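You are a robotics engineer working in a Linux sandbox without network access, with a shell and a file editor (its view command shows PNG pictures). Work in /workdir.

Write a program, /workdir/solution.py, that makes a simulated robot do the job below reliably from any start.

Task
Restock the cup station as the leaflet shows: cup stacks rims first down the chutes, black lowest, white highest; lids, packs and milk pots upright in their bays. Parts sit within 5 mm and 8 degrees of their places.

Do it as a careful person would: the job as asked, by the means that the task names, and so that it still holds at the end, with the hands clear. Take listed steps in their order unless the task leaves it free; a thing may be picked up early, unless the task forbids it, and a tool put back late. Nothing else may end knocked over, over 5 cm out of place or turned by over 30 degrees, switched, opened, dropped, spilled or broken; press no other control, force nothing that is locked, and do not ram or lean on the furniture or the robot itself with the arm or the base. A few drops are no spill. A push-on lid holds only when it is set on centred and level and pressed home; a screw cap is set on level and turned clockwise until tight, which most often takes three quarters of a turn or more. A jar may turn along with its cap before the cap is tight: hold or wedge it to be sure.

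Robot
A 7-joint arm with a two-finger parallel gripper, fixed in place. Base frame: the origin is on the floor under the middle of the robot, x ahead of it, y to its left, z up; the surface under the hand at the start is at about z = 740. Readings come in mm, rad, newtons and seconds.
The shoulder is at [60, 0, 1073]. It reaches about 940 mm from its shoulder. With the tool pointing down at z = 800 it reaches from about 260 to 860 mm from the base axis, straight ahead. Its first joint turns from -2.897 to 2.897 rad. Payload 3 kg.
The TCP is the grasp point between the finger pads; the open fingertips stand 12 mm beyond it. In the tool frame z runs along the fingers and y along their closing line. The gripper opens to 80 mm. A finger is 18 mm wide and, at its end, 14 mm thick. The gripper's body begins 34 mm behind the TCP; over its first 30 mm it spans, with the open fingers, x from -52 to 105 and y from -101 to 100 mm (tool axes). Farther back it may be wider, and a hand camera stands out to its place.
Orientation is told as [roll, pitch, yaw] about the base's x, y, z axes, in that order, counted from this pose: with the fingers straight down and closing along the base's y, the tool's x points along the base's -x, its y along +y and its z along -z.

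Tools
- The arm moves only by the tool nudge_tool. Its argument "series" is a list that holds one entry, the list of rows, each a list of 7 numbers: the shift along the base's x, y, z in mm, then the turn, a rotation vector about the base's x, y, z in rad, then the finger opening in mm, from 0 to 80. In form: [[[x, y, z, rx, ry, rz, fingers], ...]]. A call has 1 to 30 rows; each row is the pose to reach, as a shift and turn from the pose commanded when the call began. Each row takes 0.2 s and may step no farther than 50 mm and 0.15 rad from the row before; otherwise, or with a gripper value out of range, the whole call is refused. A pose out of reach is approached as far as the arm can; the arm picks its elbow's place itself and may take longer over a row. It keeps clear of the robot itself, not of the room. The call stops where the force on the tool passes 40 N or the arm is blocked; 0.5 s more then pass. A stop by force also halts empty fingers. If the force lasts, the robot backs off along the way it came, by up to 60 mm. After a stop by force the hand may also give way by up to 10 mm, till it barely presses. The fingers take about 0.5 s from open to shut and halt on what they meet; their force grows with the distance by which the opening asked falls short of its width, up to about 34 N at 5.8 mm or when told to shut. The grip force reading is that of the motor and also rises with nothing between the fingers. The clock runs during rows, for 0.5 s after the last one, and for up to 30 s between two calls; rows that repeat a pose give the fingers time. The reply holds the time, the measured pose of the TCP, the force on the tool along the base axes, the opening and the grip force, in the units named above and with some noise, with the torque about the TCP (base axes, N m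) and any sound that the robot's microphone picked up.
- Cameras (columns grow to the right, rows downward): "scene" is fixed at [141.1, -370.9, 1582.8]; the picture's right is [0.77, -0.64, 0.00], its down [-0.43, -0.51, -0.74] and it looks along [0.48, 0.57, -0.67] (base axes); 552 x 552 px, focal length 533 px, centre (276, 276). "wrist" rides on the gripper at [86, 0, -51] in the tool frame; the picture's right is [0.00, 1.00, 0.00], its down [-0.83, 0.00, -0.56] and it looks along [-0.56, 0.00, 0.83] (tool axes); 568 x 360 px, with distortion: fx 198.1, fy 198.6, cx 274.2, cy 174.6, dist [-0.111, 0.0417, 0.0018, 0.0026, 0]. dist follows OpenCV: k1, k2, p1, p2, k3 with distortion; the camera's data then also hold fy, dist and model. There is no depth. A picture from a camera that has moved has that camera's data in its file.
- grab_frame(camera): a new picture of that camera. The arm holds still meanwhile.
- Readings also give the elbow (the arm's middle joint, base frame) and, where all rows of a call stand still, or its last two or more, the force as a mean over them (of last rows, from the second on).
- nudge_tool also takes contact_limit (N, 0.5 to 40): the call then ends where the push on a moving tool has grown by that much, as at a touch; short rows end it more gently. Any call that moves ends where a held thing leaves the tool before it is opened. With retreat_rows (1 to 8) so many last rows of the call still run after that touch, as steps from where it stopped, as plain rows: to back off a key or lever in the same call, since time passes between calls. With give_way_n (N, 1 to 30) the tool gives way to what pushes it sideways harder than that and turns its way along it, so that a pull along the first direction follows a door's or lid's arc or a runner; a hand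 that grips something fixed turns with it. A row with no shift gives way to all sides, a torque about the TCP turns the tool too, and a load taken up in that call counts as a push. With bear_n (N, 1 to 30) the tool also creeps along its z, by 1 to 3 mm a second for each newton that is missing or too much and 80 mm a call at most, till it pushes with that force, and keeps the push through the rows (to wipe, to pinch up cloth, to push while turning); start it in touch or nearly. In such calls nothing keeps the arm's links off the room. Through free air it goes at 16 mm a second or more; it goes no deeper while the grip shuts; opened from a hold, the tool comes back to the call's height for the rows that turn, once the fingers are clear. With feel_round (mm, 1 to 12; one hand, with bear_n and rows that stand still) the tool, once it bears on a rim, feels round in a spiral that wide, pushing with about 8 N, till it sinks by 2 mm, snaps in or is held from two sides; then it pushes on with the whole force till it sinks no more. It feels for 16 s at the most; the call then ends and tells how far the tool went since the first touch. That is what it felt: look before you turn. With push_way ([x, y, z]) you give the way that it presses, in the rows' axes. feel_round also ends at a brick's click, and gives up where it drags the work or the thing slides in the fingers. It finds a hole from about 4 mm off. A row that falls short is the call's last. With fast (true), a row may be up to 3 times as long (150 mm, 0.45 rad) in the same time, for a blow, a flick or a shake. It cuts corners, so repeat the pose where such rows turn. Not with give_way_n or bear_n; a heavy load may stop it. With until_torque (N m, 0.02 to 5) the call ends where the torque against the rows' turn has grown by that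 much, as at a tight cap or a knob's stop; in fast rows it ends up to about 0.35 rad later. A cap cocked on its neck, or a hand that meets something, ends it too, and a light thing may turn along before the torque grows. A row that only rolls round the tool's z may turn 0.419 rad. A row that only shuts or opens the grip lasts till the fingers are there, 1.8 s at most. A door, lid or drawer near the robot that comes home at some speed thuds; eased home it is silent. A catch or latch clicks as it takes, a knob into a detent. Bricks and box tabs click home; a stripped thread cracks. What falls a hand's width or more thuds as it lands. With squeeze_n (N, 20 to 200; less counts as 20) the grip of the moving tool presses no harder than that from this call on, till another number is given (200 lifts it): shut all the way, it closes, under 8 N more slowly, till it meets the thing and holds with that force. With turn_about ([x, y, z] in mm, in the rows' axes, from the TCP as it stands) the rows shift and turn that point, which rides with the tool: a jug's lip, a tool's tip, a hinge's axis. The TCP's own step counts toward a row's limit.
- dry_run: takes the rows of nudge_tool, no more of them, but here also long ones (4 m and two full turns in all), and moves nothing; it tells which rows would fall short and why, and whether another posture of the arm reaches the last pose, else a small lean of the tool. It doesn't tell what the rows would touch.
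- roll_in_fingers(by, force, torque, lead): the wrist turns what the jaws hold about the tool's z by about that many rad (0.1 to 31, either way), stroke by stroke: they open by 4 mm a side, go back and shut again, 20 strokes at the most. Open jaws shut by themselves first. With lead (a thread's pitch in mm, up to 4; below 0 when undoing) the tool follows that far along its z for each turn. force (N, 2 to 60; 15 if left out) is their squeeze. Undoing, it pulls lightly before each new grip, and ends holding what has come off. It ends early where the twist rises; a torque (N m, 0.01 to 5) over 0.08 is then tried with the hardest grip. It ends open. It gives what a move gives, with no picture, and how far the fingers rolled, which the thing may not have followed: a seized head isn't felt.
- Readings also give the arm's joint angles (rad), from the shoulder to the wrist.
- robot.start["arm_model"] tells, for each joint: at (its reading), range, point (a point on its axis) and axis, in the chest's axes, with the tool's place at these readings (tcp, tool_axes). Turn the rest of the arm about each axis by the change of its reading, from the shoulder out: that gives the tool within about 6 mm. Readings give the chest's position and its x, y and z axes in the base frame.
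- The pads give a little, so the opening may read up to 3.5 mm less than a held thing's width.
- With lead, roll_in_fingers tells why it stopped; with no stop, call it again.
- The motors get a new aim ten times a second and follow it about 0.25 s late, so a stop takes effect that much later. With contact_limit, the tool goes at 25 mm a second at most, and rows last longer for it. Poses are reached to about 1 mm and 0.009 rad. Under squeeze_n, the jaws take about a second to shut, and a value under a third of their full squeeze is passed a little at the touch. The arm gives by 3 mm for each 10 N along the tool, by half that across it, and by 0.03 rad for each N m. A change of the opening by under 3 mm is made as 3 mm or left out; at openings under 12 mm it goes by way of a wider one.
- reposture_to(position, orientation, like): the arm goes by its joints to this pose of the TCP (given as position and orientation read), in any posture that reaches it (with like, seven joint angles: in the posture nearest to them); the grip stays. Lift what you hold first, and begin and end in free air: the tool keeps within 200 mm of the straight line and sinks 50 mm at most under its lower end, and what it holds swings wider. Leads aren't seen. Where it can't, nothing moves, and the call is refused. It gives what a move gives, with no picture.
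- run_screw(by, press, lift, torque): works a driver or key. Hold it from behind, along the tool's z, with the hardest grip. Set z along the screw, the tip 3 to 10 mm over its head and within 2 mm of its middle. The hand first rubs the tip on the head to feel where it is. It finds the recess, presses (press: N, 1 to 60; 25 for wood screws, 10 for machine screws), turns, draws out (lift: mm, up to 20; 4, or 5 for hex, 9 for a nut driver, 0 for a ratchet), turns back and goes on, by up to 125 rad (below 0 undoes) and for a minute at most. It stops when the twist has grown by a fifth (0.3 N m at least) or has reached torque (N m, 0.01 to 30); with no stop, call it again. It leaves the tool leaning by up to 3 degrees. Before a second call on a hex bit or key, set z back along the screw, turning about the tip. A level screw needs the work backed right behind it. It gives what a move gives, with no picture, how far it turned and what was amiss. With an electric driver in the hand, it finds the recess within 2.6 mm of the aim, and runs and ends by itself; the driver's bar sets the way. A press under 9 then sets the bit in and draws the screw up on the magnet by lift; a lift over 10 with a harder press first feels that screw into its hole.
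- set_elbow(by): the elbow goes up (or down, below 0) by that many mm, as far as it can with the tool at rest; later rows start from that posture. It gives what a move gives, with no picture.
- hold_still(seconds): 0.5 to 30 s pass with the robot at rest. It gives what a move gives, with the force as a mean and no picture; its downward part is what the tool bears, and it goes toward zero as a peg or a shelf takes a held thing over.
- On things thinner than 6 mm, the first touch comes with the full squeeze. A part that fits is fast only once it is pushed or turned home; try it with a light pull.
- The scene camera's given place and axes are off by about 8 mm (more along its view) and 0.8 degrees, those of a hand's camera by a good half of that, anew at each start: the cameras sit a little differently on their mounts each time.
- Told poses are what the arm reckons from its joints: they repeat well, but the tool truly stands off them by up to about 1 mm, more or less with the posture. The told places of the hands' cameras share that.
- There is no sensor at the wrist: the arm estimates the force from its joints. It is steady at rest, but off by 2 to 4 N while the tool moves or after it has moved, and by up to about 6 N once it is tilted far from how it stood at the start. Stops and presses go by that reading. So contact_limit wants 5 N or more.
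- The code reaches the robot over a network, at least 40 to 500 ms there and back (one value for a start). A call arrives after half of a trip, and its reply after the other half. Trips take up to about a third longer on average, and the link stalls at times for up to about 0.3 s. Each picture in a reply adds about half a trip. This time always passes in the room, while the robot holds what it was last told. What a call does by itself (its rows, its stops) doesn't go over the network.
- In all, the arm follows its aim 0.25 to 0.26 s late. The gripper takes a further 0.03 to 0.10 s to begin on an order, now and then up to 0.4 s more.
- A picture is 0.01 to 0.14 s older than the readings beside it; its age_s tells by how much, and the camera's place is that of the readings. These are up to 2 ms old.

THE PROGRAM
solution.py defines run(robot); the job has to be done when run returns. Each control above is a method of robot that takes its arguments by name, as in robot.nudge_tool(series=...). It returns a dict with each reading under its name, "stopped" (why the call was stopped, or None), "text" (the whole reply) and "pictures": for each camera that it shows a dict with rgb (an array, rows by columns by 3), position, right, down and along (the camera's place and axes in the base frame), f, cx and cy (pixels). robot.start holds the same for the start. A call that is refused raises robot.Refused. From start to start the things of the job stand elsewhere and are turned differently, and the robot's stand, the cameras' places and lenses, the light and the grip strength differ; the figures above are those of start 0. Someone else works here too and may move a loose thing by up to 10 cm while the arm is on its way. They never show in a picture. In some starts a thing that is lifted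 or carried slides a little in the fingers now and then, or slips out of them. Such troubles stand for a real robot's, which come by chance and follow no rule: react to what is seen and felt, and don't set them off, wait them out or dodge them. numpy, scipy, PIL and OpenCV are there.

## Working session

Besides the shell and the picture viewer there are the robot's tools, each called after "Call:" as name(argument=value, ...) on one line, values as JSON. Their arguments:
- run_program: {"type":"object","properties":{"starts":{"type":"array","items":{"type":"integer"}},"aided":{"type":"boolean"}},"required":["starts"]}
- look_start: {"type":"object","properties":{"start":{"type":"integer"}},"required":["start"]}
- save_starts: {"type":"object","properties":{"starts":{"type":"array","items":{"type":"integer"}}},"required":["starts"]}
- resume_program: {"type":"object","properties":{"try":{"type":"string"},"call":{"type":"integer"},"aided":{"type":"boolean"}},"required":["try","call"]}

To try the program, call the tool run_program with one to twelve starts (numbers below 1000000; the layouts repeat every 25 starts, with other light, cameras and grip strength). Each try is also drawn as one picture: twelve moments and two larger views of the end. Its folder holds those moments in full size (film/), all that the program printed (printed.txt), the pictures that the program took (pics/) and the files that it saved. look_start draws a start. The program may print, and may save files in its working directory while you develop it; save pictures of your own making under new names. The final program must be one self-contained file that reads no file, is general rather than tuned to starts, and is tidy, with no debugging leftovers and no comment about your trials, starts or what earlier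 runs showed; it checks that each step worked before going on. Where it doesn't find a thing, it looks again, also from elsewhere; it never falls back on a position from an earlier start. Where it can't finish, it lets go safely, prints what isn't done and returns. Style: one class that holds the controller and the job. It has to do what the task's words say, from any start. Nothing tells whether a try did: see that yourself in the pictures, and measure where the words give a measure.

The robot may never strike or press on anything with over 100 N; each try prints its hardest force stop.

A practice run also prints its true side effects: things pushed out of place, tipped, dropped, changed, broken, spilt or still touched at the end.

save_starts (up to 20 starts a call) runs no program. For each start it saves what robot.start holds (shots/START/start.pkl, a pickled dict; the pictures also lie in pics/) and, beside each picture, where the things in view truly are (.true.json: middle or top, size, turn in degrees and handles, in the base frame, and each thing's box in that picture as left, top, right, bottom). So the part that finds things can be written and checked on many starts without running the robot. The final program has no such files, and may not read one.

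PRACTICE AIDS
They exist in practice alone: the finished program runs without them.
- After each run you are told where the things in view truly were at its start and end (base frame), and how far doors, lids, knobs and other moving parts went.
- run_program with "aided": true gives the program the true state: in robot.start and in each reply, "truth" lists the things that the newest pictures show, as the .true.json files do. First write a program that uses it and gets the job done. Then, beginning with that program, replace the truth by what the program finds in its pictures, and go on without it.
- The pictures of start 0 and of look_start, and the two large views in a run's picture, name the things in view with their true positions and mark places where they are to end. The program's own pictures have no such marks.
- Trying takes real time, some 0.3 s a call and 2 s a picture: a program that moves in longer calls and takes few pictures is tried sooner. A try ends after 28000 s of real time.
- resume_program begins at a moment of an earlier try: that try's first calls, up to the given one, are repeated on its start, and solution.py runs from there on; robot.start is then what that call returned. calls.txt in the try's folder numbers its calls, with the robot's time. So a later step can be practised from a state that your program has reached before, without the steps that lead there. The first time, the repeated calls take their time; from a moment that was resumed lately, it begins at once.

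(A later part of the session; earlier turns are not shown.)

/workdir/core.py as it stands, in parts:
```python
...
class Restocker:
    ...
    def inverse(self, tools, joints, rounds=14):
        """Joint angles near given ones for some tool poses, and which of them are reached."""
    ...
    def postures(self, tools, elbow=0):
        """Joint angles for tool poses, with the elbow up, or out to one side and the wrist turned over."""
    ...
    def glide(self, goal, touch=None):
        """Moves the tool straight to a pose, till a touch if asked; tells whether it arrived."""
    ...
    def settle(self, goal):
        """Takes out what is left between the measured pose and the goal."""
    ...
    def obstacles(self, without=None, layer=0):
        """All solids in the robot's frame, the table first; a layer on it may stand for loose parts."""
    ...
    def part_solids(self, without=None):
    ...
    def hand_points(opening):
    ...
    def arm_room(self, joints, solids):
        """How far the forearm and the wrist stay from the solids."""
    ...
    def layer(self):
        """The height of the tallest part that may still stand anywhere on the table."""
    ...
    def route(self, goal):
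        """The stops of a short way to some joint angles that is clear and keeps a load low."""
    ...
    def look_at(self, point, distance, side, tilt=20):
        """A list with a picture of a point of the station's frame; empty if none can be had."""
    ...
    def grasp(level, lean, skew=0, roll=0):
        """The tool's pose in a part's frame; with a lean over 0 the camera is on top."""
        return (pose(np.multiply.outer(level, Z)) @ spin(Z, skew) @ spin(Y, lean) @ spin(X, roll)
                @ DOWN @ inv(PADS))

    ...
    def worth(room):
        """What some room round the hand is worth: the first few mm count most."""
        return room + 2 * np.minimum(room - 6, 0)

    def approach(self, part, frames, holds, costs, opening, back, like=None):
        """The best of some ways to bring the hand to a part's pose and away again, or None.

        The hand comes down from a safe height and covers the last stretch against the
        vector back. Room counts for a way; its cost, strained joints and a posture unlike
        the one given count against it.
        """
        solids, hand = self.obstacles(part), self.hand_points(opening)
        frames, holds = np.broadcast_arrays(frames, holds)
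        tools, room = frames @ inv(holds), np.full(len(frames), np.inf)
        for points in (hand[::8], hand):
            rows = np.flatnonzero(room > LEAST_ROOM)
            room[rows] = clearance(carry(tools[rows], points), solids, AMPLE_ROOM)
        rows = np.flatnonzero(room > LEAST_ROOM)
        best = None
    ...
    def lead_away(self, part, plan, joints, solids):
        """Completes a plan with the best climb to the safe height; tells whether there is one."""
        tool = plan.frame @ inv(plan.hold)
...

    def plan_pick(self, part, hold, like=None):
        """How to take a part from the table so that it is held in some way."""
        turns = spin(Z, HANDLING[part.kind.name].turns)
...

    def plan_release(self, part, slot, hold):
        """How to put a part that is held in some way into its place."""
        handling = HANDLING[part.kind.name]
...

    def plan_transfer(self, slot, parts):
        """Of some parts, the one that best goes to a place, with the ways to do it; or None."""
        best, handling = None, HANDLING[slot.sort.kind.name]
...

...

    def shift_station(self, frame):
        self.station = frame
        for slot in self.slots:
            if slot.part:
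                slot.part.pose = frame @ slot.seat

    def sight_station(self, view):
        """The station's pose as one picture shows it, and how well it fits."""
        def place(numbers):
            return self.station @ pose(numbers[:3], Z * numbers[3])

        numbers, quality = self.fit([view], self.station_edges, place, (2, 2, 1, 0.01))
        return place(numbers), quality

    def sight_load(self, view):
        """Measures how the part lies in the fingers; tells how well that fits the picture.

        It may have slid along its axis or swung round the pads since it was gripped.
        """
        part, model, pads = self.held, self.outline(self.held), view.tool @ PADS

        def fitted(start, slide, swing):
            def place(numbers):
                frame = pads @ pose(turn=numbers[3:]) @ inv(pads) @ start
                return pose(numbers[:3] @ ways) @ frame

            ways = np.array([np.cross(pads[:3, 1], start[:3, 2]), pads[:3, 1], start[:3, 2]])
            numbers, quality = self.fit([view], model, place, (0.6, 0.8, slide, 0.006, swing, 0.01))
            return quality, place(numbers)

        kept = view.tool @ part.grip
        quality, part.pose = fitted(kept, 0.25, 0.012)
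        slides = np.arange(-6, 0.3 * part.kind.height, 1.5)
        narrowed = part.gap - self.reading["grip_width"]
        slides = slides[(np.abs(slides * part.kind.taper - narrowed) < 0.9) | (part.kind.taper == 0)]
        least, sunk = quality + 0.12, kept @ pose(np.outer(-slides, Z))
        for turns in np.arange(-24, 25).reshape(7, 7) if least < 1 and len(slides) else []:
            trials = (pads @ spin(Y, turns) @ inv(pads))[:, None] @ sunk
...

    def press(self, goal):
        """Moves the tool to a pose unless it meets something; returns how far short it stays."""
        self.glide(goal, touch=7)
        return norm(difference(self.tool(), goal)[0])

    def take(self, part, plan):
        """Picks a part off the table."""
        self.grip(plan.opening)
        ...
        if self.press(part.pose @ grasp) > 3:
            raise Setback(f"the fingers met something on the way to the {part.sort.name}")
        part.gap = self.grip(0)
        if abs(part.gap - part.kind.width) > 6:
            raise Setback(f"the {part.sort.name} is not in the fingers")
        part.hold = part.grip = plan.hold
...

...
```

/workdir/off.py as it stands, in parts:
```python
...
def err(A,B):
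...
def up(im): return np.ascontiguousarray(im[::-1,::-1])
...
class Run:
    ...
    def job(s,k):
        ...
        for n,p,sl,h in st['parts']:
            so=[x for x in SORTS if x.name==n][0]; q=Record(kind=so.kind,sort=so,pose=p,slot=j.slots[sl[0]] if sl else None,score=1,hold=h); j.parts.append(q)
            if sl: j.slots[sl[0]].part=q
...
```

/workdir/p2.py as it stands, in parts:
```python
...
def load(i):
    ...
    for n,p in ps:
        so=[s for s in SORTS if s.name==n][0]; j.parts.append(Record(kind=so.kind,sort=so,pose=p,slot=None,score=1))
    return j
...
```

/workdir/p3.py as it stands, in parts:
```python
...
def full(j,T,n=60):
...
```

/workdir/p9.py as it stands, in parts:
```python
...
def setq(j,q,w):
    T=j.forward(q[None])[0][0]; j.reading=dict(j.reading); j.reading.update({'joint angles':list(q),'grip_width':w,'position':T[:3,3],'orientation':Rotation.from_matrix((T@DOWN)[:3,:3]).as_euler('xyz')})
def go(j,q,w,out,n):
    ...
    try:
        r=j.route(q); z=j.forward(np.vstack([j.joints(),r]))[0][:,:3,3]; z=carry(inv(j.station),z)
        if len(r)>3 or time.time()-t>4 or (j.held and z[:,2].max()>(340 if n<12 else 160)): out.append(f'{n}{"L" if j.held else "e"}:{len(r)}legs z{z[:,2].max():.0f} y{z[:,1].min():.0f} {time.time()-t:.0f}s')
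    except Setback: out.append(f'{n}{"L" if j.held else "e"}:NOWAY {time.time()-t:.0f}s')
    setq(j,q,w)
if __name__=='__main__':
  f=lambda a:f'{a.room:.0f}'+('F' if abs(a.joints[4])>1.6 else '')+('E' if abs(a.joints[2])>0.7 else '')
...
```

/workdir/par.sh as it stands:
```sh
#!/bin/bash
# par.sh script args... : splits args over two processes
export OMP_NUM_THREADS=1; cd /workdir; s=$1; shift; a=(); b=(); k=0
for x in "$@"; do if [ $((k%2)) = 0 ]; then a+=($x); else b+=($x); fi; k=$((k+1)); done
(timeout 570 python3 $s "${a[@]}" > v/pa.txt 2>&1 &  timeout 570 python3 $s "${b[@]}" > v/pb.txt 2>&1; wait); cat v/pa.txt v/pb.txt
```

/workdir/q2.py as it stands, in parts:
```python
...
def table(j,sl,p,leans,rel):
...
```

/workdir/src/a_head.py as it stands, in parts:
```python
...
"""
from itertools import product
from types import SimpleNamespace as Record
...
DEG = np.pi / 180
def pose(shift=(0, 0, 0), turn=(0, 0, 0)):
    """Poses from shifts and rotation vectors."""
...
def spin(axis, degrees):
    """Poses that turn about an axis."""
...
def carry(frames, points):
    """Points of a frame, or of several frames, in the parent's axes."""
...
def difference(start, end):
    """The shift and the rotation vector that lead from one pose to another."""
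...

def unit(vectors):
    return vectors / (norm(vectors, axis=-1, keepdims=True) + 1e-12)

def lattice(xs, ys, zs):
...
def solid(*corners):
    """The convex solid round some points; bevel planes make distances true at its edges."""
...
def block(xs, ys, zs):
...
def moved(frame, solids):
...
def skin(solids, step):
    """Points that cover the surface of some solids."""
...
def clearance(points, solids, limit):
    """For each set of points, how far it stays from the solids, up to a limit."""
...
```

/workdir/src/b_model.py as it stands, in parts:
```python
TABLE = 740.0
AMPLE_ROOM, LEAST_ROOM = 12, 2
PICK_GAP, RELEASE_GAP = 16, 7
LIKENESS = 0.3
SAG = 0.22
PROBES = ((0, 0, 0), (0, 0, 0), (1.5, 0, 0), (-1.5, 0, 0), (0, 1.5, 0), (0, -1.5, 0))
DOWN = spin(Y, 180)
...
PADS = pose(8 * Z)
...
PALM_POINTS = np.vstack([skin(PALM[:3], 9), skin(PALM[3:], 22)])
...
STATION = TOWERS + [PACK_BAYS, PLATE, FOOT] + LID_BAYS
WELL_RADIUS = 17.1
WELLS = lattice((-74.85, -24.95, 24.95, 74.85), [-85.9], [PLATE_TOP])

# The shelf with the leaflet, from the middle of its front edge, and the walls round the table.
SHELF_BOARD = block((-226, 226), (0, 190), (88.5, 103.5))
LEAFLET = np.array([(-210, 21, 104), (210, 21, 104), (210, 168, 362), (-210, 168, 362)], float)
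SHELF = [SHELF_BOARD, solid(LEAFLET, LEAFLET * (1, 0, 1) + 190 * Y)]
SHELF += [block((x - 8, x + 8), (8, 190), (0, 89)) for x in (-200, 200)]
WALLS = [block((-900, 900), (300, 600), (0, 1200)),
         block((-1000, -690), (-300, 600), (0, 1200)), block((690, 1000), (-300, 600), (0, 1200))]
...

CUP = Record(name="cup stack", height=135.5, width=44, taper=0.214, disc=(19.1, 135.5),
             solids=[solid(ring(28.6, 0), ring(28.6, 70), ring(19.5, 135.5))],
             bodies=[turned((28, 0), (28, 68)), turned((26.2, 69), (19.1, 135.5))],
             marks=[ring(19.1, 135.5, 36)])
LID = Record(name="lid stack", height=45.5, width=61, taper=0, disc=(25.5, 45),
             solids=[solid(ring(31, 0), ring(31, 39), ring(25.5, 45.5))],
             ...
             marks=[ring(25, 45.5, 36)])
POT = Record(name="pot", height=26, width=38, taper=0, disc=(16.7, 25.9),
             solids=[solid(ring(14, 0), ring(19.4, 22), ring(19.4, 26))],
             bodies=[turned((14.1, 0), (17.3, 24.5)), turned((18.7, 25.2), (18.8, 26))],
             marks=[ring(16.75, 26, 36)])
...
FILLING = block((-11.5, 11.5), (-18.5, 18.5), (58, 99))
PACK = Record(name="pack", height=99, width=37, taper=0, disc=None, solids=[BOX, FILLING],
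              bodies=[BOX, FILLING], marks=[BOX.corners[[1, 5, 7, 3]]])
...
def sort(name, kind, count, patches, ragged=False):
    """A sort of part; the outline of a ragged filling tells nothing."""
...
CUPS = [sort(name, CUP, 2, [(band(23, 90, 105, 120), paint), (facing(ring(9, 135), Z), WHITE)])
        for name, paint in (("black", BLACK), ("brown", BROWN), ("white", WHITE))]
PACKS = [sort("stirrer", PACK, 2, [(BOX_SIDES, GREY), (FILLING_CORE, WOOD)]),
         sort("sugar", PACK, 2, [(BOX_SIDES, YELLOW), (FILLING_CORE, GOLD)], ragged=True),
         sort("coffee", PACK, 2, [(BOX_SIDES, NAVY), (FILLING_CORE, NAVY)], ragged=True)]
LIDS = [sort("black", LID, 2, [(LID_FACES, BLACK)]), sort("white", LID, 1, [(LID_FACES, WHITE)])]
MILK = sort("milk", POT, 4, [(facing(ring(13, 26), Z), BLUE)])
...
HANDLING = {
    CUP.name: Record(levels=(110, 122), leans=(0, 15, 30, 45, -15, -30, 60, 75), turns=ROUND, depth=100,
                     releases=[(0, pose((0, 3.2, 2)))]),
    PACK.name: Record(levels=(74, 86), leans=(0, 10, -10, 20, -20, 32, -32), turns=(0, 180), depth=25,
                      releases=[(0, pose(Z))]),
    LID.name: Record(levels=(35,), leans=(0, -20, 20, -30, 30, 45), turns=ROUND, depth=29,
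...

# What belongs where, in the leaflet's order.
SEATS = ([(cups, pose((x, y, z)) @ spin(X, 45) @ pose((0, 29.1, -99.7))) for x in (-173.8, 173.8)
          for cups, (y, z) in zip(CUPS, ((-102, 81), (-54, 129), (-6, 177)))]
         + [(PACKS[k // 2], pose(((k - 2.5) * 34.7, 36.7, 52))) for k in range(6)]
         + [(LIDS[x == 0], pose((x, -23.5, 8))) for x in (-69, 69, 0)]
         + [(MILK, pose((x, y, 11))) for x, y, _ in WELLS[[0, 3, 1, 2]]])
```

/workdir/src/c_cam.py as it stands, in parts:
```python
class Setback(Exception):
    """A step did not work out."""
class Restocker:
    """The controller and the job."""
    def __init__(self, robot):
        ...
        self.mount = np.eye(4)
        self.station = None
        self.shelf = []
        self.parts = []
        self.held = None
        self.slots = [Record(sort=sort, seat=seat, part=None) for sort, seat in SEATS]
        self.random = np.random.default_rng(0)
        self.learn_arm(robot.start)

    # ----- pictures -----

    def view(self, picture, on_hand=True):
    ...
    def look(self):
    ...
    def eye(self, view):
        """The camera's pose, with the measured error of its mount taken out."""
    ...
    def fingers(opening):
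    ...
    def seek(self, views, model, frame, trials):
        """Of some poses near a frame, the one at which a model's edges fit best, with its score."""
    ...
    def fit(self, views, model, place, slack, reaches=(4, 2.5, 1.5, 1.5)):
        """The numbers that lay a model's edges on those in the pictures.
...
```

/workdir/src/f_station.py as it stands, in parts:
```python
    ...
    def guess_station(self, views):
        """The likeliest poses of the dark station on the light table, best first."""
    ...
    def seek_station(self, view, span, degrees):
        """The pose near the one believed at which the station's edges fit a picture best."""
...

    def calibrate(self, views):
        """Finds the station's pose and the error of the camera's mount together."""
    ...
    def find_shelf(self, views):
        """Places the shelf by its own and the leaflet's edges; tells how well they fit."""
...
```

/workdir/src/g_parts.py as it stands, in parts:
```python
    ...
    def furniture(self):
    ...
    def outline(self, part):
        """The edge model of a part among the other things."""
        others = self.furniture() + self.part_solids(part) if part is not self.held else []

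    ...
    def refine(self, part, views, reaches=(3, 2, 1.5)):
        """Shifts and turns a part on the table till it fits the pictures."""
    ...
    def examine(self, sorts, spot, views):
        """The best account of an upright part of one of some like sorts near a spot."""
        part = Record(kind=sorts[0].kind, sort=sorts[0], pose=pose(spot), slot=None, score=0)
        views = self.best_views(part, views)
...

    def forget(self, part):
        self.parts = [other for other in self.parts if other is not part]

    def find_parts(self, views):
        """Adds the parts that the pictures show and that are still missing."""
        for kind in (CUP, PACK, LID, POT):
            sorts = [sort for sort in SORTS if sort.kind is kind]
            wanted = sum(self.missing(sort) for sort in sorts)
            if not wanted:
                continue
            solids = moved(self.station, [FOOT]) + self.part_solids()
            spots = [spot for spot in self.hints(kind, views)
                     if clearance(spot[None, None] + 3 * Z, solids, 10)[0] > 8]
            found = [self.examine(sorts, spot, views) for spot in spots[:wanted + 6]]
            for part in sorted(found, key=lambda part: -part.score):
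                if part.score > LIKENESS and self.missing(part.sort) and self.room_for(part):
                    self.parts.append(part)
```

View /workdir/v/a.png

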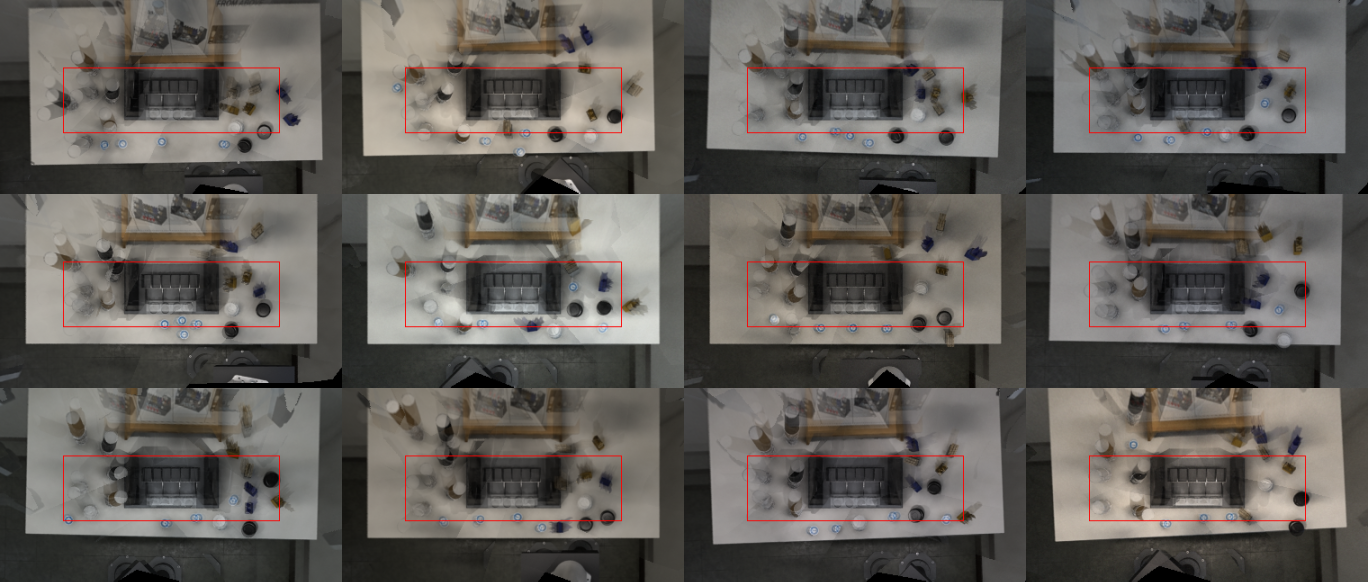

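```bash
cd /workdir && cp -r src src_old1 && python3 - <<'E'
import re
def sub(f,a,b,n=1):
    s=open(f).read(); assert a in s,(f,a); open(f,'w').write(s.replace(a,b,n))
sub('src/a_head.py','from itertools import product','from copy import copy\nfrom itertools import product')
sub('src/a_head.py','''def unit(vectors):''','''def apart(first, second):
    """How unlike two poses are: their distance, with a mm added for each degree."""
    shift, turn = difference(first, second)
    return norm(shift, axis=-1) + norm(turn, axis=-1) / DEG


def unit(vectors):''')
sub('src/b_model.py','''LIKENESS = 0.3
''','''LIKENESS = 0.3
PATIENCE = 12
''')
sub('src/b_model.py','''PROBES = ((0, 0, 0), (0, 0, 0), (1.5, 0, 0), (-1.5, 0, 0), (0, 1.5, 0), (0, -1.5, 0))''',
'''PROBES = pose([(0, 0, 0), (0, 0, 0), (1.5, 0, 0), (-1.5, 0, 0), (0, 1.5, 0), (0, -1.5, 0)])''')
sub('src/b_model.py','''WELL_RADIUS = 17.1''','''STATION_POINTS = skin(STATION, 15)
DIVIDER = pose((0, 36.7, 74.5)) @ spin(Z, 90) @ DOWN
WELL_RADIUS = 17.1''')
s=open('src/b_model.py').read()
i=s.index('# What belongs where')
s=s[:i]+'''# What belongs where, step by step as in the leaflet.
STEPS = [[(cups, pose((x, y, z)) @ spin(X, 45) @ pose((0, 29.1, -99.7)))
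          for cups, (y, z) in zip(CUPS, ((-102, 81), (-54, 129), (-6, 177)))] for x in (-173.8, 173.8)]
STEPS += [[(PACKS[k // 2], pose(((k - 2.5) * 34.7, 36.7, 52))) for k in (0, 1, 5, 4, 2, 3)],
          [(LIDS[x == 0], pose((x, -23.5, 8))) for x in (-69, 69, 0)],
          [(MILK, pose((x, y, 11))) for x, y, _ in WELLS[[0, 3, 1, 2]]]]
'''
open('src/b_model.py','w').write(s)
sub('src/c_cam.py','''        self.station = None
        self.shelf = []
        self.parts = []
        self.held = None
        self.slots = [Record(sort=sort, seat=seat, part=None) for sort, seat in SEATS]
''','''        self.station = None
        self.home = None
        self.shelf = []
        self.parts = []
        self.lost = []
        self.held = None
        self.way_out = []
        self.steps = [[Record(sort=sort, seat=seat, part=None) for sort, seat in step] for step in STEPS]
        self.slots = sum(self.steps, [])
''')
E
cat > src/h_plan.py <<'E'

    # ----- planning -----

    @staticmethod
    def grasp(level, lean, skew=0, roll=0):
        """The tool's pose in a part's frame; with a lean over 0 the camera is on top."""
        return (pose(np.multiply.outer(level, Z)) @ spin(Z, skew) @ spin(Y, lean) @ spin(X, roll)
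                @ DOWN @ inv(PADS))

    def holds(self, kind):
        """The ways to hold a kind of part for putting it in its place, each with its cost."""
        handling = HANDLING[kind.name]
        return [(abs(lean) / 15 + (level - handling.levels[0]) / 3, inv(self.grasp(level, lean)))
                for level, lean in product(handling.levels, handling.leans)]

    @staticmethod
    def worth(room):
        """What some room round the hand is worth: the first few mm count most."""
        return room + 2 * np.minimum(room - 6, 0)

    def approach(self, part, frames, holds, costs, opening, back, like=None):
        """The best of some ways to bring the hand to a part's pose and away again, or None.

        The hand comes down from a safe height and covers the last stretch against the
        vector back. Room counts for a way; its cost, strained joints and a posture unlike
        the one given count against it.
        """
        solids, hand = self.obstacles(part), self.hand_points(opening)
        frames, holds = np.broadcast_arrays(frames, holds)
        tools, room = frames @ inv(holds), np.full(len(frames), np.inf)
        for points in (hand[::8], hand):
            rows = np.flatnonzero(room > LEAST_ROOM)
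            room[rows] = clearance(carry(tools[rows], points), solids, AMPLE_ROOM)
        rows = np.flatnonzero(room > LEAST_ROOM)
        best = None
        for elbow in (0, 1, -1):
            prices = costs[rows] + 8 * abs(elbow)
            if not len(rows) or best and best.merit > (self.worth(room[rows]) - prices).max() - 1:
                break
            joints, reached = self.postures(tools[rows], elbow)
            strain = self.strain(joints)
            usable = reached & (strain < 1) & (self.arm_room(joints, solids) > LEAST_ROOM)
            prices += np.abs(joints - (joints if like is None else like)) @ (0, 0, 1.5, 0, 1.5, 0, 0.5)
            hopes = self.worth(room[rows]) - prices - 5 * strain
            for k in [k for k in np.argsort(-hopes) if usable[k]][:20]:
                if best and best.merit > hopes[k] - 1:
                    break
                plan = Record(part=part, frame=frames[rows[k]], hold=holds[rows[k]], opening=opening, back=back)
                if self.lead_away(plan, joints[k], solids):
                    plan.merit -= prices[k]
                    best = plan if not best or plan.merit > best.merit else best
        return best

    def lead_away(self, plan, joints, solids):
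        """Completes a plan with the best climb to the safe height; tells whether there is one."""
        tool, kind = plan.frame @ inv(plan.hold), plan.part.kind
        hand = carry(tool, self.hand_points(plan.opening))
        load = carry(plan.frame, kind.points)
        shares, drifts = np.linspace(0, 1, 7), np.array([0, -0.3, 0.5, -0.7, 1, -1.2])
        near = (clearance(hand + np.outer(shares, plan.back)[:, None], solids, AMPLE_ROOM) + shares).min()
        if near < LEAST_ROOM:
            return False
        lowest = min(hand[:, 2].min(), load[:, 2].min() - SAG * kind.height)
        rise = max(15, TABLE + self.layer() + 18 - lowest - plan.back[2])
        climbs = rise * (Z + np.outer(drifts, unit((tool[:3, 3] - self.shoulder) * (1, 1, 0))))
        ways = plan.back + climbs[:, None] * shares[:, None] ** 1.5
        stops = pose(ways[:, ::2]) @ tool
        angles, reached = self.inverse(stops.reshape(-1, 4, 4), joints, 18)
        rooms = np.where(reached, self.arm_room(angles, solids), -1).reshape(-1, 4).min(1)
        strains = np.maximum(self.strain(angles).reshape(-1, 4).max(1), self.strain(joints))
        plan.merit = -np.inf
        for k in np.flatnonzero((rooms > LEAST_ROOM) & (strains < 1)):
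            room, cost = min(near, rooms[k]), 5 * strains[k] + abs(drifts[k])
            if self.worth(room) - cost > plan.merit:
                room = min(room, clearance(hand + ways[k, 1:, None], solids, AMPLE_ROOM).min(),
                           clearance(load + ways[k, 1:, None], solids, AMPLE_ROOM).min() + 4)
                if room > LEAST_ROOM and self.worth(room) - cost > plan.merit:
                    plan.merit, plan.room = self.worth(room) - cost, room
                    plan.high, plan.joints = stops[k, -1], angles[4 * k + 3]
                    plan.swept = np.vstack([hand, load]) + np.vstack([0 * Z, ways[k]])[:, None]
        return plan.merit > -np.inf

    def plan_pick(self, part, hold, like=None):
        """How to take a part from the table so that it is held in some way."""
        turns = spin(Z, HANDLING[part.kind.name].turns)
        return self.approach(part, part.pose @ turns, hold, np.zeros(len(turns)),
                             part.kind.width + PICK_GAP, 50 * Z, like)

    def plan_release(self, part, slot, hold):
        """How to put a part that is held in some way into its place."""
        handling = HANDLING[part.kind.name]
        seat, turns = self.station @ slot.seat, spin(Z, handling.turns)
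        frames = np.concatenate([seat @ release @ turns for _, release in handling.releases])
        costs = np.repeat([cost for cost, _ in handling.releases], len(turns)).astype(float)
        camera = (frames @ inv(hold))[:, :3, 0]
        if part.kind is CUP:
            costs += 2 * (1 + camera @ seat[:3, 1])
        elif part.kind is PACK:
            costs += 1 + camera @ seat[:3, 0] * np.sign(slot.seat[0, 3])
        return self.approach(part, frames, hold, costs, part.kind.width + RELEASE_GAP,
                             seat[:3, 2] * (handling.depth + 12), np.zeros(7))

    def plan_transfer(self, slot, parts):
        """Of some parts, the one that best goes to a place, with the ways to do it; or None."""
        best = None
        for cost, hold in self.holds(slot.sort.kind):
            if best and best.merit > 3 * AMPLE_ROOM - cost - 5:
                continue
            release = self.plan_release(parts[0], slot, hold)
            for part in parts:
                if release and (not best or AMPLE_ROOM + 2 * release.merit - cost > best.merit + 1):
                    pick = self.plan_pick(part, hold, release.joints)
                    merit = pick and pick.merit + 2 * release.merit - cost
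                    if pick and (not best or merit > best.merit):
                        best = Record(slot=slot, pick=pick, release=release, merit=merit)
        return best

    def plan_rescue(self, part):
        """Any way to take a part off the table, be it askew, that lets it be stood up again; or None."""
        handling, leans = HANDLING[part.kind.name], (0, 12, -12, 25, -25, 37, -37, 45, 53, -50, 65, 80)
        if part.kind is not PACK:
            groups = [(part.kind.width, lattice(handling.levels, leans, range(0, 360, 12)), 0)]
        else:
            grips = lattice((74, 90), leans, range(0, 360, 15))
            narrow = np.abs(grips[:, 2] % 180 - 90) < 20
            groups = [(width, grips[which], roll) for roll in (0, 12, -12, 22, -22)
                      for width, which in ((PACK.width, ~narrow), (25, narrow))]
        best = None
        for width, grips, roll in groups:
            if best and best.merit > AMPLE_ROOM - abs(roll) / 4 - 2:
                continue
            levels, slants, skews = grips.T
            tools = self.grasp(levels, slants, skews, roll)
            costs = abs(roll) / 4 + np.abs(slants) / 40 + (levels - levels.min()) / 10
            if part.kind is PACK:
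                costs += np.abs((skews + 45) % 90 - 45) / 8
            clear = carry(tools, PALM_POINTS)[..., 2].min(1) > 6
            plan = self.approach(part, part.pose, inv(tools[clear]), costs[clear], width + PICK_GAP, 50 * Z)
            best = plan if plan and (not best or plan.merit > best.merit) else best
        return best

    def plan_set_down(self, part):
        """How to stand the held part on a free patch of the table, or None."""
        spots = carry(self.station, lattice(range(-480, 481, 20), range(-150, 121, 18), [0]))
        taken = moved(self.station, STATION) + moved(self.home, STATION) + self.shelf + self.part_solids(part)
        if part.kind is not POT:
            taken += moved(self.station, [block((-230, 230), (-400, 0), (0, 100))])
        free = clearance(spots[:, None] + np.outer((5, 20, 80), Z), taken, 110) - part.kind.width / 2
        costs = (np.abs(norm(spots - self.shoulder, axis=1) - 600) / 60 + norm(spots - part.pose[:3, 3], axis=1) / 150
                 - free / 8)
        best = [k for k in np.argsort(costs) if free[k] > 22][:150:3]
        turns = spin(Z, range(0, 360, 20))
        frames = (pose(spots[best] + 0.5 * Z)[:, None] @ turns).reshape(-1, 4, 4)
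        return self.approach(part, frames, part.hold, np.repeat(costs[best], len(turns)),
                             part.gap + PICK_GAP, 50 * Z, self.joints())

    def loose(self, sort=None):
        """The known parts that lie about on the table, all or those of one sort."""
        return [part for part in self.parts
                if not part.slot and part is not self.held and (sort is None or part.sort is sort)]

    def imagine(self, loose, filled, station):
        """A copy of the controller to plan in, with other loose parts, filled places and station's pose."""
        twin = copy(self)
        twin.station = station
        twin.parts = loose + [Record(kind=slot.sort.kind, pose=station @ slot.seat) for slot in filled]
        return twin

    def cleared(self, part):
        """A copy of the controller to plan in, in which only one part lies about."""
        return self.imagine([part], [slot for slot in self.slots if slot.part], self.station)

    def in_the_way(self, swept, part=None):
        """The loose parts, but for one, that some moving points come near to, nearest first."""
        others = [other for other in self.loose() if other is not part]
        gaps = [clearance(swept, moved(other.pose, other.kind.solids), 20).min() for other in others]
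        return [others[k] for k in np.argsort(gaps) if gaps[k] < 8]

    def plan_clearing(self, parts, depth=2):
        """How to take away one of some parts, or else one that is in the way of that; or None."""
        plan = next(filter(None, map(self.plan_rescue, parts)), None)
        for part in parts if depth else []:
            if not plan and (way := self.cleared(part).plan_rescue(part)):
                plan = self.plan_clearing(self.in_the_way(way.swept, part), depth - 1)
        return plan

    def plan_making_way(self, slot):
        """How to take away a part because of which a place cannot be filled, or None."""
        parts, holds = self.loose(slot.sort), [hold for _, hold in self.holds(slot.sort.kind)]
        if any(self.plan_release(parts[0], slot, hold) for hold in holds):
            return self.plan_clearing(parts)
        twin = self.cleared(parts[0])
        way = next(filter(None, (twin.plan_release(parts[0], slot, hold) for hold in holds)), None)
        return way and self.plan_clearing(self.in_the_way(way.swept))

    def access(self, part, station):
        """The room for taking a part when it is the only one about and the chutes are full."""
        if carry(inv(self.home), [part.pose[:3, 3]])[0, 1] < 40:
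            return AMPLE_ROOM
        chutes = [slot for slot in self.slots if slot.sort.kind is CUP]
        plan = self.imagine([part], chutes, station).plan_rescue(part)
        return plan.room if plan else 0

    def hemmed_in(self):
        """The loose parts that stand too close behind the station."""
        for part in self.loose():
            if part.hemmed is None:
                part.hemmed = self.access(part, self.home) < 5
        return [part for part in self.loose() if part.hemmed]

    def plan_slide(self, part):
        """A pose of the station that frees a part, with the parts in the way of sliding it there."""
        away = -np.sign(carry(inv(self.home), [part.pose[:3, 3]])[0, 0])
        options = []
        for x, y in product((60, 100, 130), (0, -40)):
            goal = self.home @ pose((away * x, y, 0))
            swept = carry(self.home @ pose(np.linspace((0, 0, 0), (away * x, y, 0), 10)), STATION_POINTS)
            blockers = self.in_the_way(swept, part)
            if clearance(swept, self.shelf, 10).min() > 4 and (room := self.access(part, goal)):
                options.append((self.worth(room) - norm((x, y)) / 40 - 3 * len(blockers), goal, blockers))
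        return max(options, key=lambda option: option[0], default=(0, None, []))[1:]
E
cat > src/i_hand.py <<'E'

    # ----- handling the parts -----

    def sight_load(self, view, fresh=False):
        """Measures how the part lies in the fingers.

        Freshly gripped, it may lie to one side on the pads. Later it may have slid
        along its axis or swung round the pads.
        """
        part, model, pads = self.held, self.outline(self.held), view.tool @ PADS
        kept = view.tool @ part.grip
        ways = np.array([np.cross(pads[:3, 1], kept[:3, 2]), pads[:3, 1], kept[:3, 2]])

        def fitted(trials, slide, swing):
            def place(numbers):
                return pose(numbers[:3] @ ways) @ pads @ pose(turn=numbers[3:]) @ inv(pads) @ start

            start = self.seek([view], model, kept, trials.reshape(-1, 4, 4))[1]
            numbers, quality = self.fit([view], model, place, (0.6, 0.8, slide, 0.006, swing, 0.01))
            return quality, place(numbers)

        if len(model(view, kept)) < 20:
            return
        offsets = np.arange(-6, 6.1, 0.5) if fresh else [0]
        quality, part.pose = fitted(pose(np.outer(offsets, ways[0])) @ kept, 0.25, 0.012)
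        slides = np.arange(-6, 0.3 * part.kind.height, 1.5)
        narrowed = part.gap - self.reading["grip_width"]
        slides = slides[(np.abs(slides * part.kind.taper - narrowed) < 0.9) | (part.kind.taper == 0)]
        least, sunk = quality + 0.12, kept @ pose(np.outer(-slides, Z))
        for turns in np.arange(-24, 25).reshape(7, 7) if least < 1 and len(slides) and not fresh else []:
            score, frame = fitted((pads @ spin(Y, turns) @ inv(pads))[:, None] @ sunk, 1, 0.03)
            if score > max(least, quality):
                quality, part.pose = score, frame
        part.hold = inv(view.tool) @ part.pose
        if fresh or quality > least:
            part.grip, part.gap = part.hold, self.reading["grip_width"]
        return quality

    def press(self, goal):
        """Moves the tool to a pose unless it meets something; returns how far short it stays."""
        self.glide(goal, touch=7)
        return norm(difference(self.tool(), goal)[0])

    def withdraw(self):
        """Backs out to the safe height by the way that the hand came, with empty fingers open."""
        if self.opening == 0 and not self.held:
            self.grip(min(80, self.reading["grip_width"] + PICK_GAP))
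        while self.way_out:
            self.glide(self.way_out[0])
            del self.way_out[0]
            if self.reading["stopped"]:
                raise Setback("the hand was stopped on its way up")

    def take(self, plan):
        """Picks a part off the table."""
        part, views = plan.part, []
        grasp = inv(part.pose) @ plan.frame @ inv(plan.hold)
        self.grip(plan.opening)
        self.travel(plan.joints)
        for _ in range(2):
            views.append(self.look())
            self.review(views[-1])
            self.refine(part, views)
            self.way_out = [plan.high]
            self.settle(pose(plan.back) @ part.pose @ grasp)
        self.way_out = [self.tool(), plan.high]
        if self.press(part.pose @ grasp) > 3:
            self.forget(part)
            raise Setback(f"the fingers met something on the way to the {part.sort.name}")
        part.gap = self.grip(0)
        if not part.kind.gaps[0] < part.gap < part.kind.gaps[1]:
            self.forget(part)
            raise Setback(f"the {part.sort.name} is not in the fingers")
        part.hold = part.grip = plan.hold
        part.hemmed, part.tries, self.held = None, 0, part
        self.sight_load(self.look(), fresh=True)
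        self.withdraw()
        self.sight_load(self.look())

    def lower(self, plan, target):
        """Brings the held part down as planned and lets go; target(view) tells the pose it is to get."""
        part, back = self.held, pose(plan.back)

        def aim():
            view = self.look()
            self.sight_load(view)
            if apart(part.hold, plan.hold) > 9:
                raise Setback(f"the {part.sort.name} has slid in the fingers")
            return target(view) @ inv(part.hold)

        self.travel(plan.joints)
        tool = aim()
        self.way_out = [plan.high]
        if self.press(back @ tool) > 6:
            raise Setback(f"the {part.sort.name} met something on its way down")
        tool = aim()
        self.settle(back @ tool)
        self.way_out = [back @ tool, plan.high]
        if self.press(tool) > 6:
            part.tries += 1
            raise Setback(f"the {part.sort.name} does not go all the way down")
        part.pose, self.held = self.tool() @ part.hold, None
        self.grip(plan.opening)

    def put(self, slot, plan):
        """Puts the held part in its place; each new try aims a little differently."""
        part = self.held
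        goal = slot.seat @ PROBES[part.tries] @ inv(self.station @ slot.seat) @ plan.frame
        self.lower(plan, lambda view: self.sight_station(view) @ goal)
        part.slot, slot.part, part.pose = slot, part, self.station @ slot.seat
        self.withdraw()
        self.look()

    def set_down(self):
        """Stands the held part on a free patch of the table."""
        part, plan = self.held, self.plan_set_down(self.held)
        if not plan:
            raise Setback(f"there is no room to set the {part.sort.name} down")

        def target(view):
            self.review(view)
            return plan.frame

        self.lower(plan, target)
        part.pose = plan.frame @ pose(-0.5 * Z)
        self.withdraw()
        self.refine(part, [self.look()])

    def slide_station(self, goal):
        """Slides the station to a pose, holding it by the wall between two of its empty bays."""
        high = pose(150 * Z) @ DIVIDER
        joints, reached = self.postures((self.station @ high)[None])
        if not reached[0]:
            raise Setback("the station is out of reach")
        self.grip(16)
        self.travel(joints[0])
        self.way_out = [self.tool()]
        self.glide(self.station @ pose(40 * Z) @ DIVIDER)
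        start = self.sight_station(self.look())
        self.settle(start @ pose(25 * Z) @ DIVIDER)
        if self.press(start @ DIVIDER) > 3 or self.grip(0) > 6:
            raise Setback("the fingers did not get hold of the station")
        self.press(goal @ DIVIDER, 25)
        self.shift_station(self.tool() @ inv(DIVIDER))
        self.way_out = [self.station @ high]
        self.withdraw()
        self.locate_station(15)
E
python3 - <<'E'
def sub(f,a,b,n=1):
    s=open(f).read(); assert a in s,(f,a); open(f,'w').write(s.replace(a,b,n))
sub('src/i_hand.py','''    def press(self, goal):
        """Moves the tool to a pose unless it meets something; returns how far short it stays."""
        self.glide(goal, touch=7)''','''    def press(self, goal, force=7):
        """Moves the tool to a pose unless it meets something; returns how far short it stays."""
        self.glide(goal, touch=force)''')
sub('src/b_model.py','width=44, taper','width=44, gaps=(37, 50), taper')
sub('src/b_model.py','width=61, taper','width=61, gaps=(54, 65), taper')
sub('src/b_model.py','width=38, taper','width=38, gaps=(31, 42), taper')
sub('src/b_model.py','width=37, taper','width=37, gaps=(16, 46), taper')
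sub('src/f_station.py','''    def calibrate(self, views):''','''    def shift_station(self, frame):
        """Takes the station, with all that is in it, to stand level at a new pose."""
        self.station = pose((*frame[:2, 3], TABLE), Z * np.arctan2(frame[1, 0], frame[0, 0]))
        for slot in self.slots:
            if slot.part:
                slot.part.pose = self.station @ slot.seat

    def fit_station(self, views):
        """The station's pose as some pictures show it, and how well it fits."""
        def place(numbers):
            return self.station @ pose(numbers[:3], Z * numbers[3])

        numbers, quality = self.fit(views, self.station_edges, place, (2, 2, 1, 0.01))
        return place(numbers), quality

    def sight_station(self, view):
        """The station's pose by one picture, which has to bear out the one believed."""
        frame, quality = self.fit_station([view])
        if quality < 0.25 or apart(frame, self.station) > 5:
            self.unsure = True
            raise Setback("the station is not quite where it was")
        return frame

    def locate_station(self):
        """Looks where the station stands now."""
        views = [view for shot in STATION_SHOTS[:3] for view in self.look_at(*shot)]
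        for span in (15, 100) if views else []:
            before = self.station
            self.shift_station(self.seek_station(views[0], span, 7.5)[1])
            frame, quality = self.fit_station(views)
            self.shift_station(frame if quality > 0.3 else before)
            if quality > 0.3:
                self.unsure = False
                return
        raise Setback("the station cannot be made out")

    def calibrate(self, views):''')
sub('src/i_hand.py','''        self.way_out = [self.station @ high]
        self.withdraw()
        self.locate_station(15)''','''        self.way_out, self.unsure = [self.station @ high], True''')
sub('src/c_cam.py','''        self.home = None
''','''        self.home = None
        self.unsure = False
''')
sub('src/b_model.py','''

# The shelf with the leaflet''','''
# The pictures of the station and of the table round it: a point, the camera's distance, side and tilt.
STATION_SHOTS = [((0, -86, 20), *shot) for shot in (
    (310, 0, 0), (290, -70, 20), (290, 70, 20), (340, 125, 5), (230, 0, 20), (330, 0, -20), (340, -125, 5))]
TABLE_SPOTS = [(x, y, 50) for x, y in (
    (-400, 150), (-400, -60), (-300, -230), (0, -230), (0, 100), (300, -230), (400, -60), (400, 150))]

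# The shelf with the leaflet''')
sub('src/b_model.py','''WALLS = [''','''SHELF_ZONE = solid([(x, y, z) for x in (-330, 330)
                    for y, z in ((120, 0), (120, 130), (300, 390), (500, 390), (500, 0))])
WALLS = [''')
sub('src/g_parts.py','''        others = self.furniture() + self.part_solids(part) if part is not self.held else []''','''        others = self.furniture() + self.part_solids(part)''')
sub('src/g_parts.py','''pose=pose(spot), slot=None, score=0)''','''pose=pose(spot), slot=None, hemmed=None, score=0)''')
sub('src/g_parts.py','''    def forget(self, part):
        self.parts = [other for other in self.parts if other is not part]
''','''    def forget(self, part):
        self.parts = [other for other in self.parts if other is not part]
        self.lost.append(part)

    def presence(self, part, view):
        """How well a picture shows a part where it is believed to be; 1 if it cannot tell."""
        model = self.outline(part)
        if norm(self.eye(view)[:3, 3] - part.pose[:3, 3]) > 450 or len(model(view, part.pose)) < 35:
            return 1
        shifts = np.arange(-3, 3.1, 1)
        return self.seek([view], model, part.pose, pose(lattice(shifts, shifts, [0])) @ part.pose)[0]

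    def review(self, view):
        """Checks that the loose parts near the hand are still where they were."""
        gone = [part for part in self.loose() if norm((part.pose - view.tool)[:2, 3]) < 230
                and self.presence(part, view) < part.distinct]
        for part in gone:
            self.forget(part)
        if gone:
            raise Setback(f"the {gone[0].sort.name} is not seen where it was")
''')
sub('src/g_parts.py','''hemmed=None, score=0)''','''hemmed=None,
                      distinct=0.3, score=0)''')
E
cat > src/j_job.py <<'E'

    # ----- the job -----

    def scan_table(self, turn=0):
        """Pictures of the whole table, from the robot's side or turned from that by some degrees."""
        views = []
        for spot in TABLE_SPOTS:
            x, y, _ = (carry(self.station, [spot])[0] - self.shoulder) @ self.station[:3, :3]
            views += self.look_at(spot, 350, np.arctan2(y, x) / DEG - 90 + turn, 10)
        return views

    def survey(self):
        """Finds the station, the shelf and the parts."""
        pictures = self.robot.start["pictures"]
        self.station = self.guess_station([self.view(pictures["wrist"]),
                                           self.view(pictures["scene"], on_hand=False)])[0][1]
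        self.shelf = moved(self.station, [SHELF_ZONE])
        close = [view for shot in STATION_SHOTS for view in self.look_at(*shot)]
        wide = self.scan_table()
        self.station = self.seek_station(close[0], 40, 7.5)[1]
        self.calibrate(close + wide[2:6])
        self.home = self.station
        self.find_shelf(close[5:6] + wide[:1] + wide[4:5] + wide[-2:])
        self.find_parts(close + wide)

    def search(self):
        """Looks for the parts that were lost from sight, round the places where they were."""
        lost, views = self.lost, []
        for part in lost:
            x, y, _ = carry(inv(self.station), [part.pose[:3, 3]])[0]
            views += [view for side in (0, 70, -70) for view in self.look_at((x, y, 30), 330, side, 10)]
        self.lost = []
        self.find_parts(views)
        for part, before in product(self.loose(), lost):
            if part.sort is before.sort and norm((part.pose - before.pose)[:3, 3]) < 3:
                part.distinct = before.distinct - 0.12

    def fetch(self, slots):
        """Takes up a part for one of some places, or one that has to be moved first."""
        hemmed = self.hemmed_in()
        plan = self.plan_clearing(hemmed)
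        if plan and (plan.room > 4 or slots[0].sort.kind is not CUP):
            self.errand = None
            return self.take(plan)
        if hemmed and slots[0].sort.kind is PACK and len(slots) == 6:
            goal, blockers = self.plan_slide(hemmed[0])
            if plan := self.plan_clearing(blockers):
                self.errand = None
                return self.take(plan)
            if goal is not None and not blockers and apart(goal, self.station) > 15:
                return self.slide_station(goal)
        if apart(self.home, self.station) > 20 and len(slots) == 6:
            return self.slide_station(self.home)
        slot = slots[0]
        if not self.loose(slot.sort):
            self.find_parts(self.scan_table(self.random.uniform(-70, 70)))
            raise Setback(f"a {slot.sort.name} was missing")
        self.errand = self.plan_transfer(slot, self.loose(slot.sort))
        plan = self.errand.pick if self.errand else self.plan_making_way(slot)
        if not plan:
            raise Setback(f"there is no way to bring a {slot.sort.name} to its place")
        self.take(plan)

    def deliver(self, slot):
        """Puts the held part in a place if it belongs there and can be got in; else sets it down."""
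        part, plan = self.held, None
        if part.sort is slot.sort and part.tries < len(PROBES) and (self.errand or part.kind is not PACK):
            if self.errand and apart(self.errand.release.hold, part.hold) < 6:
                plan = self.errand.release
            else:
                plan = self.plan_release(part, slot, part.hold)
        if plan:
            self.put(slot, plan)
        else:
            self.set_down()

    def advance(self, slots):
        """Does the next thing toward filling some places."""
        self.withdraw()
        if self.unsure:
            self.locate_station()
        elif self.lost:
            self.search()
        elif self.held:
            self.deliver(slots[0])
        else:
            self.fetch(slots)

    def complete(self, step):
        """Fills the places of one step of the leaflet, as long as setbacks do not pile up."""
        setbacks = 0
        for _ in range(30 * len(step)):
            slots = [slot for slot in step if not slot.part]
            if not slots or setbacks > PATIENCE:
                break
            try:
                self.advance(slots)
                setbacks *= not slots[0].part
            except (Setback, self.robot.Refused) as setback:
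                setbacks += 1
                self.report(setback)

    def report(self, text):
        print(text)

    def restock(self):
        self.survey()
        for step in self.steps:
            self.complete(step)
        self.withdraw()
        self.grip(80)
        self.look_at(*STATION_SHOTS[0])
E
cat > src/z_run.py <<'E'


def run(robot):
    Restocker(robot).restock()
E
sed -i 's/        self.way_out = \[\]\n//' src/c_cam.py; python3 - <<'E'
def sub(f,a,b,n=1):
    s=open(f).read(); assert a in s,(f,a); open(f,'w').write(s.replace(a,b,n))
sub('/workdir/src/c_cam.py','''        self.way_out = []
''','''        self.errand = None
        self.way_out = []
''')
sub('/workdir/off.py',"score=1,hold=h)","score=1,hold=h,grip=h,hemmed=None,distinct=.3,tries=0,gap=e['reading']['grip_width'])")
sub('/workdir/p2.py',"slot=None,score=1))","slot=None,score=1,hemmed=None,distinct=.3))\n    j.home=j.station")
E
./build.sh
cat > p10.py <<'E'
from p2 import *
from p9 import setq
# offline dry run of the job's decisions
class Dry(Restocker):
    def say(s,t): s.out.append(t)
    def name(s,p): return p.sort.name[:2]+p.kind.name[0].upper()+str(carry(inv(s.home),[p.pose[:3,3]])[0,:2].round().astype(int).tolist()).replace(' ','')
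    def travel(s,q):
        t=time.time(); r=s.route(q); setq(s,q,s.reading['grip_width'])
        if time.time()-t>8: s.say(f'(route {time.time()-t:.0f}s)')
    def withdraw(s): pass
    def grip(s,o): s.reading=dict(s.reading,grip_width=o)
    def take(s,plan):
        p=plan.part; s.grip(plan.opening); s.travel(plan.joints); p.hold=p.grip=plan.hold; p.hemmed=None; p.tries=0; p.gap=plan.opening-PICK_GAP-1; s.grip(p.gap); s.held=p
        if not s.errand:
            g=inv(plan.hold)@DOWN if 0 else inv(plan.hold)@PADS@inv(DOWN); a=Rotation.from_matrix(g[:3,:3]).as_euler('ZYX',degrees=True)
            s.say(f'RESCUE {s.name(p)} r{plan.room:.0f} lv{g[2,3]:.0f} sk{a[0]:.0f} le{a[1]:.0f} ro{a[2]:.0f}')
        elif plan.room<5: s.say(f'pick{s.name(p)} r{plan.room:.0f}')
    def put(s,slot,plan):
        s.travel(plan.joints); p=s.held; s.held=None; p.slot=slot; slot.part=p; p.pose=s.station@slot.seat; s.grip(plan.opening)
        n=[k for k,x in enumerate(s.slots) if x is slot][0]
        s.say(f'{n}'+(f'(r{plan.room:.0f})' if plan.room<4 else ''))
    def set_down(s):
        p=s.held; plan=s.plan_set_down(p)
        if not plan: raise Setback('no set down')
        s.travel(plan.joints); s.held=None; p.pose=plan.frame@pose(-.5*Z); s.say(f'->{s.name(p)} r{plan.room:.0f}')
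    def slide_station(s,goal):
        q,ok=s.postures((s.station@pose(150*Z)@DIVIDER)[None]); q2,ok2=s.postures(np.array([s.station@DIVIDER,goal@DIVIDER])); s.grip(16); s.travel(q[0])
        s.say(f'SLIDE {err(s.home,goal)[:2]} {ok.all() and ok2.all()} {s.strain(q2).max():.1f}'); s.shift_station(goal); setq(s,s.postures((s.station@pose(150*Z)@DIVIDER)[None])[0][0],16)
    def report(s,t):
        s.say(f'!!{t}'); s.n+=1
        if s.n>3: raise RuntimeError
if __name__=='__main__':
  for i in map(int,sys.argv[1:]):
    j=load(i); j.__class__=Dry; j.out=[]; j.n=0; j.robot.Refused=KeyError; t=time.time()
    try:
        for st in j.steps: j.complete(st)
    except RuntimeError: pass
    print(i,f'{time.time()-t:.0f}s',' '.join(j.out),flush=True)
E
./par.sh p10.py 1 4 7 8 9 10 14 20
```

```text
1 17s 0 1 2 3 4 5 6 7 8 9 10 RESCUE suP[277,-71] r12 lv74 sk-90 le45 ro0 ->suP[340,30] r12 !!no free way for the arm !!no free way for the arm !!no free way for the arm !!no free way for the arm
7 21s 0 1 2 3 4 5 SLIDE [-60.   0.] True 0.0 RESCUE stP[175,144] r12 lv74 sk180 le0 ro22 ->stP[420,120] r12 SLIDE [0. 0.] True 0.0 6 7 8 pickcoP[273,178] r3 9 10 !!no free way for the arm !!no free way for the arm !!no free way for the arm !!no free way for the arm
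9 22s RESCUE suP[144,152] r5 lv90 sk75 le-12 ro-22 ->suP[480,-24] r12 0 1 2 RESCUE blC[-270,80] r12 lv110 sk-24 le-25 ro0 ->blC[-480,-114] r12 3 pickbrC[-371,93] r4 4 5 6 7 8 9 10 !!no free way for the arm !!no free way for the arm !!no free way for the arm !!no free way for the arm
14 18s RESCUE brC[-422,208] r12 lv122 sk-96 le45 ro0 ->brC[-440,120] r12 0 1 2 3 4 5 6 7 8 RESCUE coP[206,-200] r12 lv74 sk90 le37 ro12 ->coP[460,30] r12 9 10 !!no free way for the arm !!no free way for the arm !!no free way for the arm !!no free way for the arm
4 19s 0 1 2 3 4 5 SLIDE [-130.    0.] True 0.0 RESCUE suP[189,146] r3 lv90 sk180 le0 ro0 ->suP[250,12] r12 SLIDE [0. 0.] True 0.0 6 7 8 RESCUE coP[248,132] r12 lv74 sk75 le12 ro12 ->coP[340,120] r12 9 10 RESCUE suP[250,12] r12 lv74 sk-90 le-25 ro0 ->suP[400,48] r12 !!no free way for the arm !!no free way for the arm !!no free way for the arm !!no free way for the arm
8 36s 0 1 2 3 4 5 RESCUE stP[220,158] r3 lv74 sk90 le0 ro0 ->stP[-340,-6] r12 SLIDE [-60.   0.] True 0.0 RESCUE suP[273,258] r5 lv90 sk-135 le0 ro-22 ->suP[-460,-150] r12 SLIDE [0. 0.] True 0.0 6 RESCUE stP[269,73] r12 lv74 sk90 le-12 ro0 ->stP[-340,-24] r12 !!no free way for the arm !!no free way for the arm !!no free way for the arm 7 8 9 10 !!no free way for the arm
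10 21s 0 1 2 3 4 5 SLIDE [-100.    0.] True 0.0 RESCUE stP[161,153] r11 lv90 sk90 le0 ro0 ->stP[-440,-150] r12 SLIDE [0. 0.] True 0.0 6 7 8 RESCUE coP[258,-71] r12 lv74 sk-90 le-12 ro0 ->coP[320,66] r12 9 10 !!no free way for the arm !!no free way for the arm !!no free way for the arm !!no free way for the arm
20 21s RESCUE blC[-281,196] r11 lv122 sk-72 le37 ro-0 0 1 2 3 4 5 6 7 8 9 10 !!no free way for the arm !!no free way for the arm !!no free way for the arm !!no free way for the arm
```

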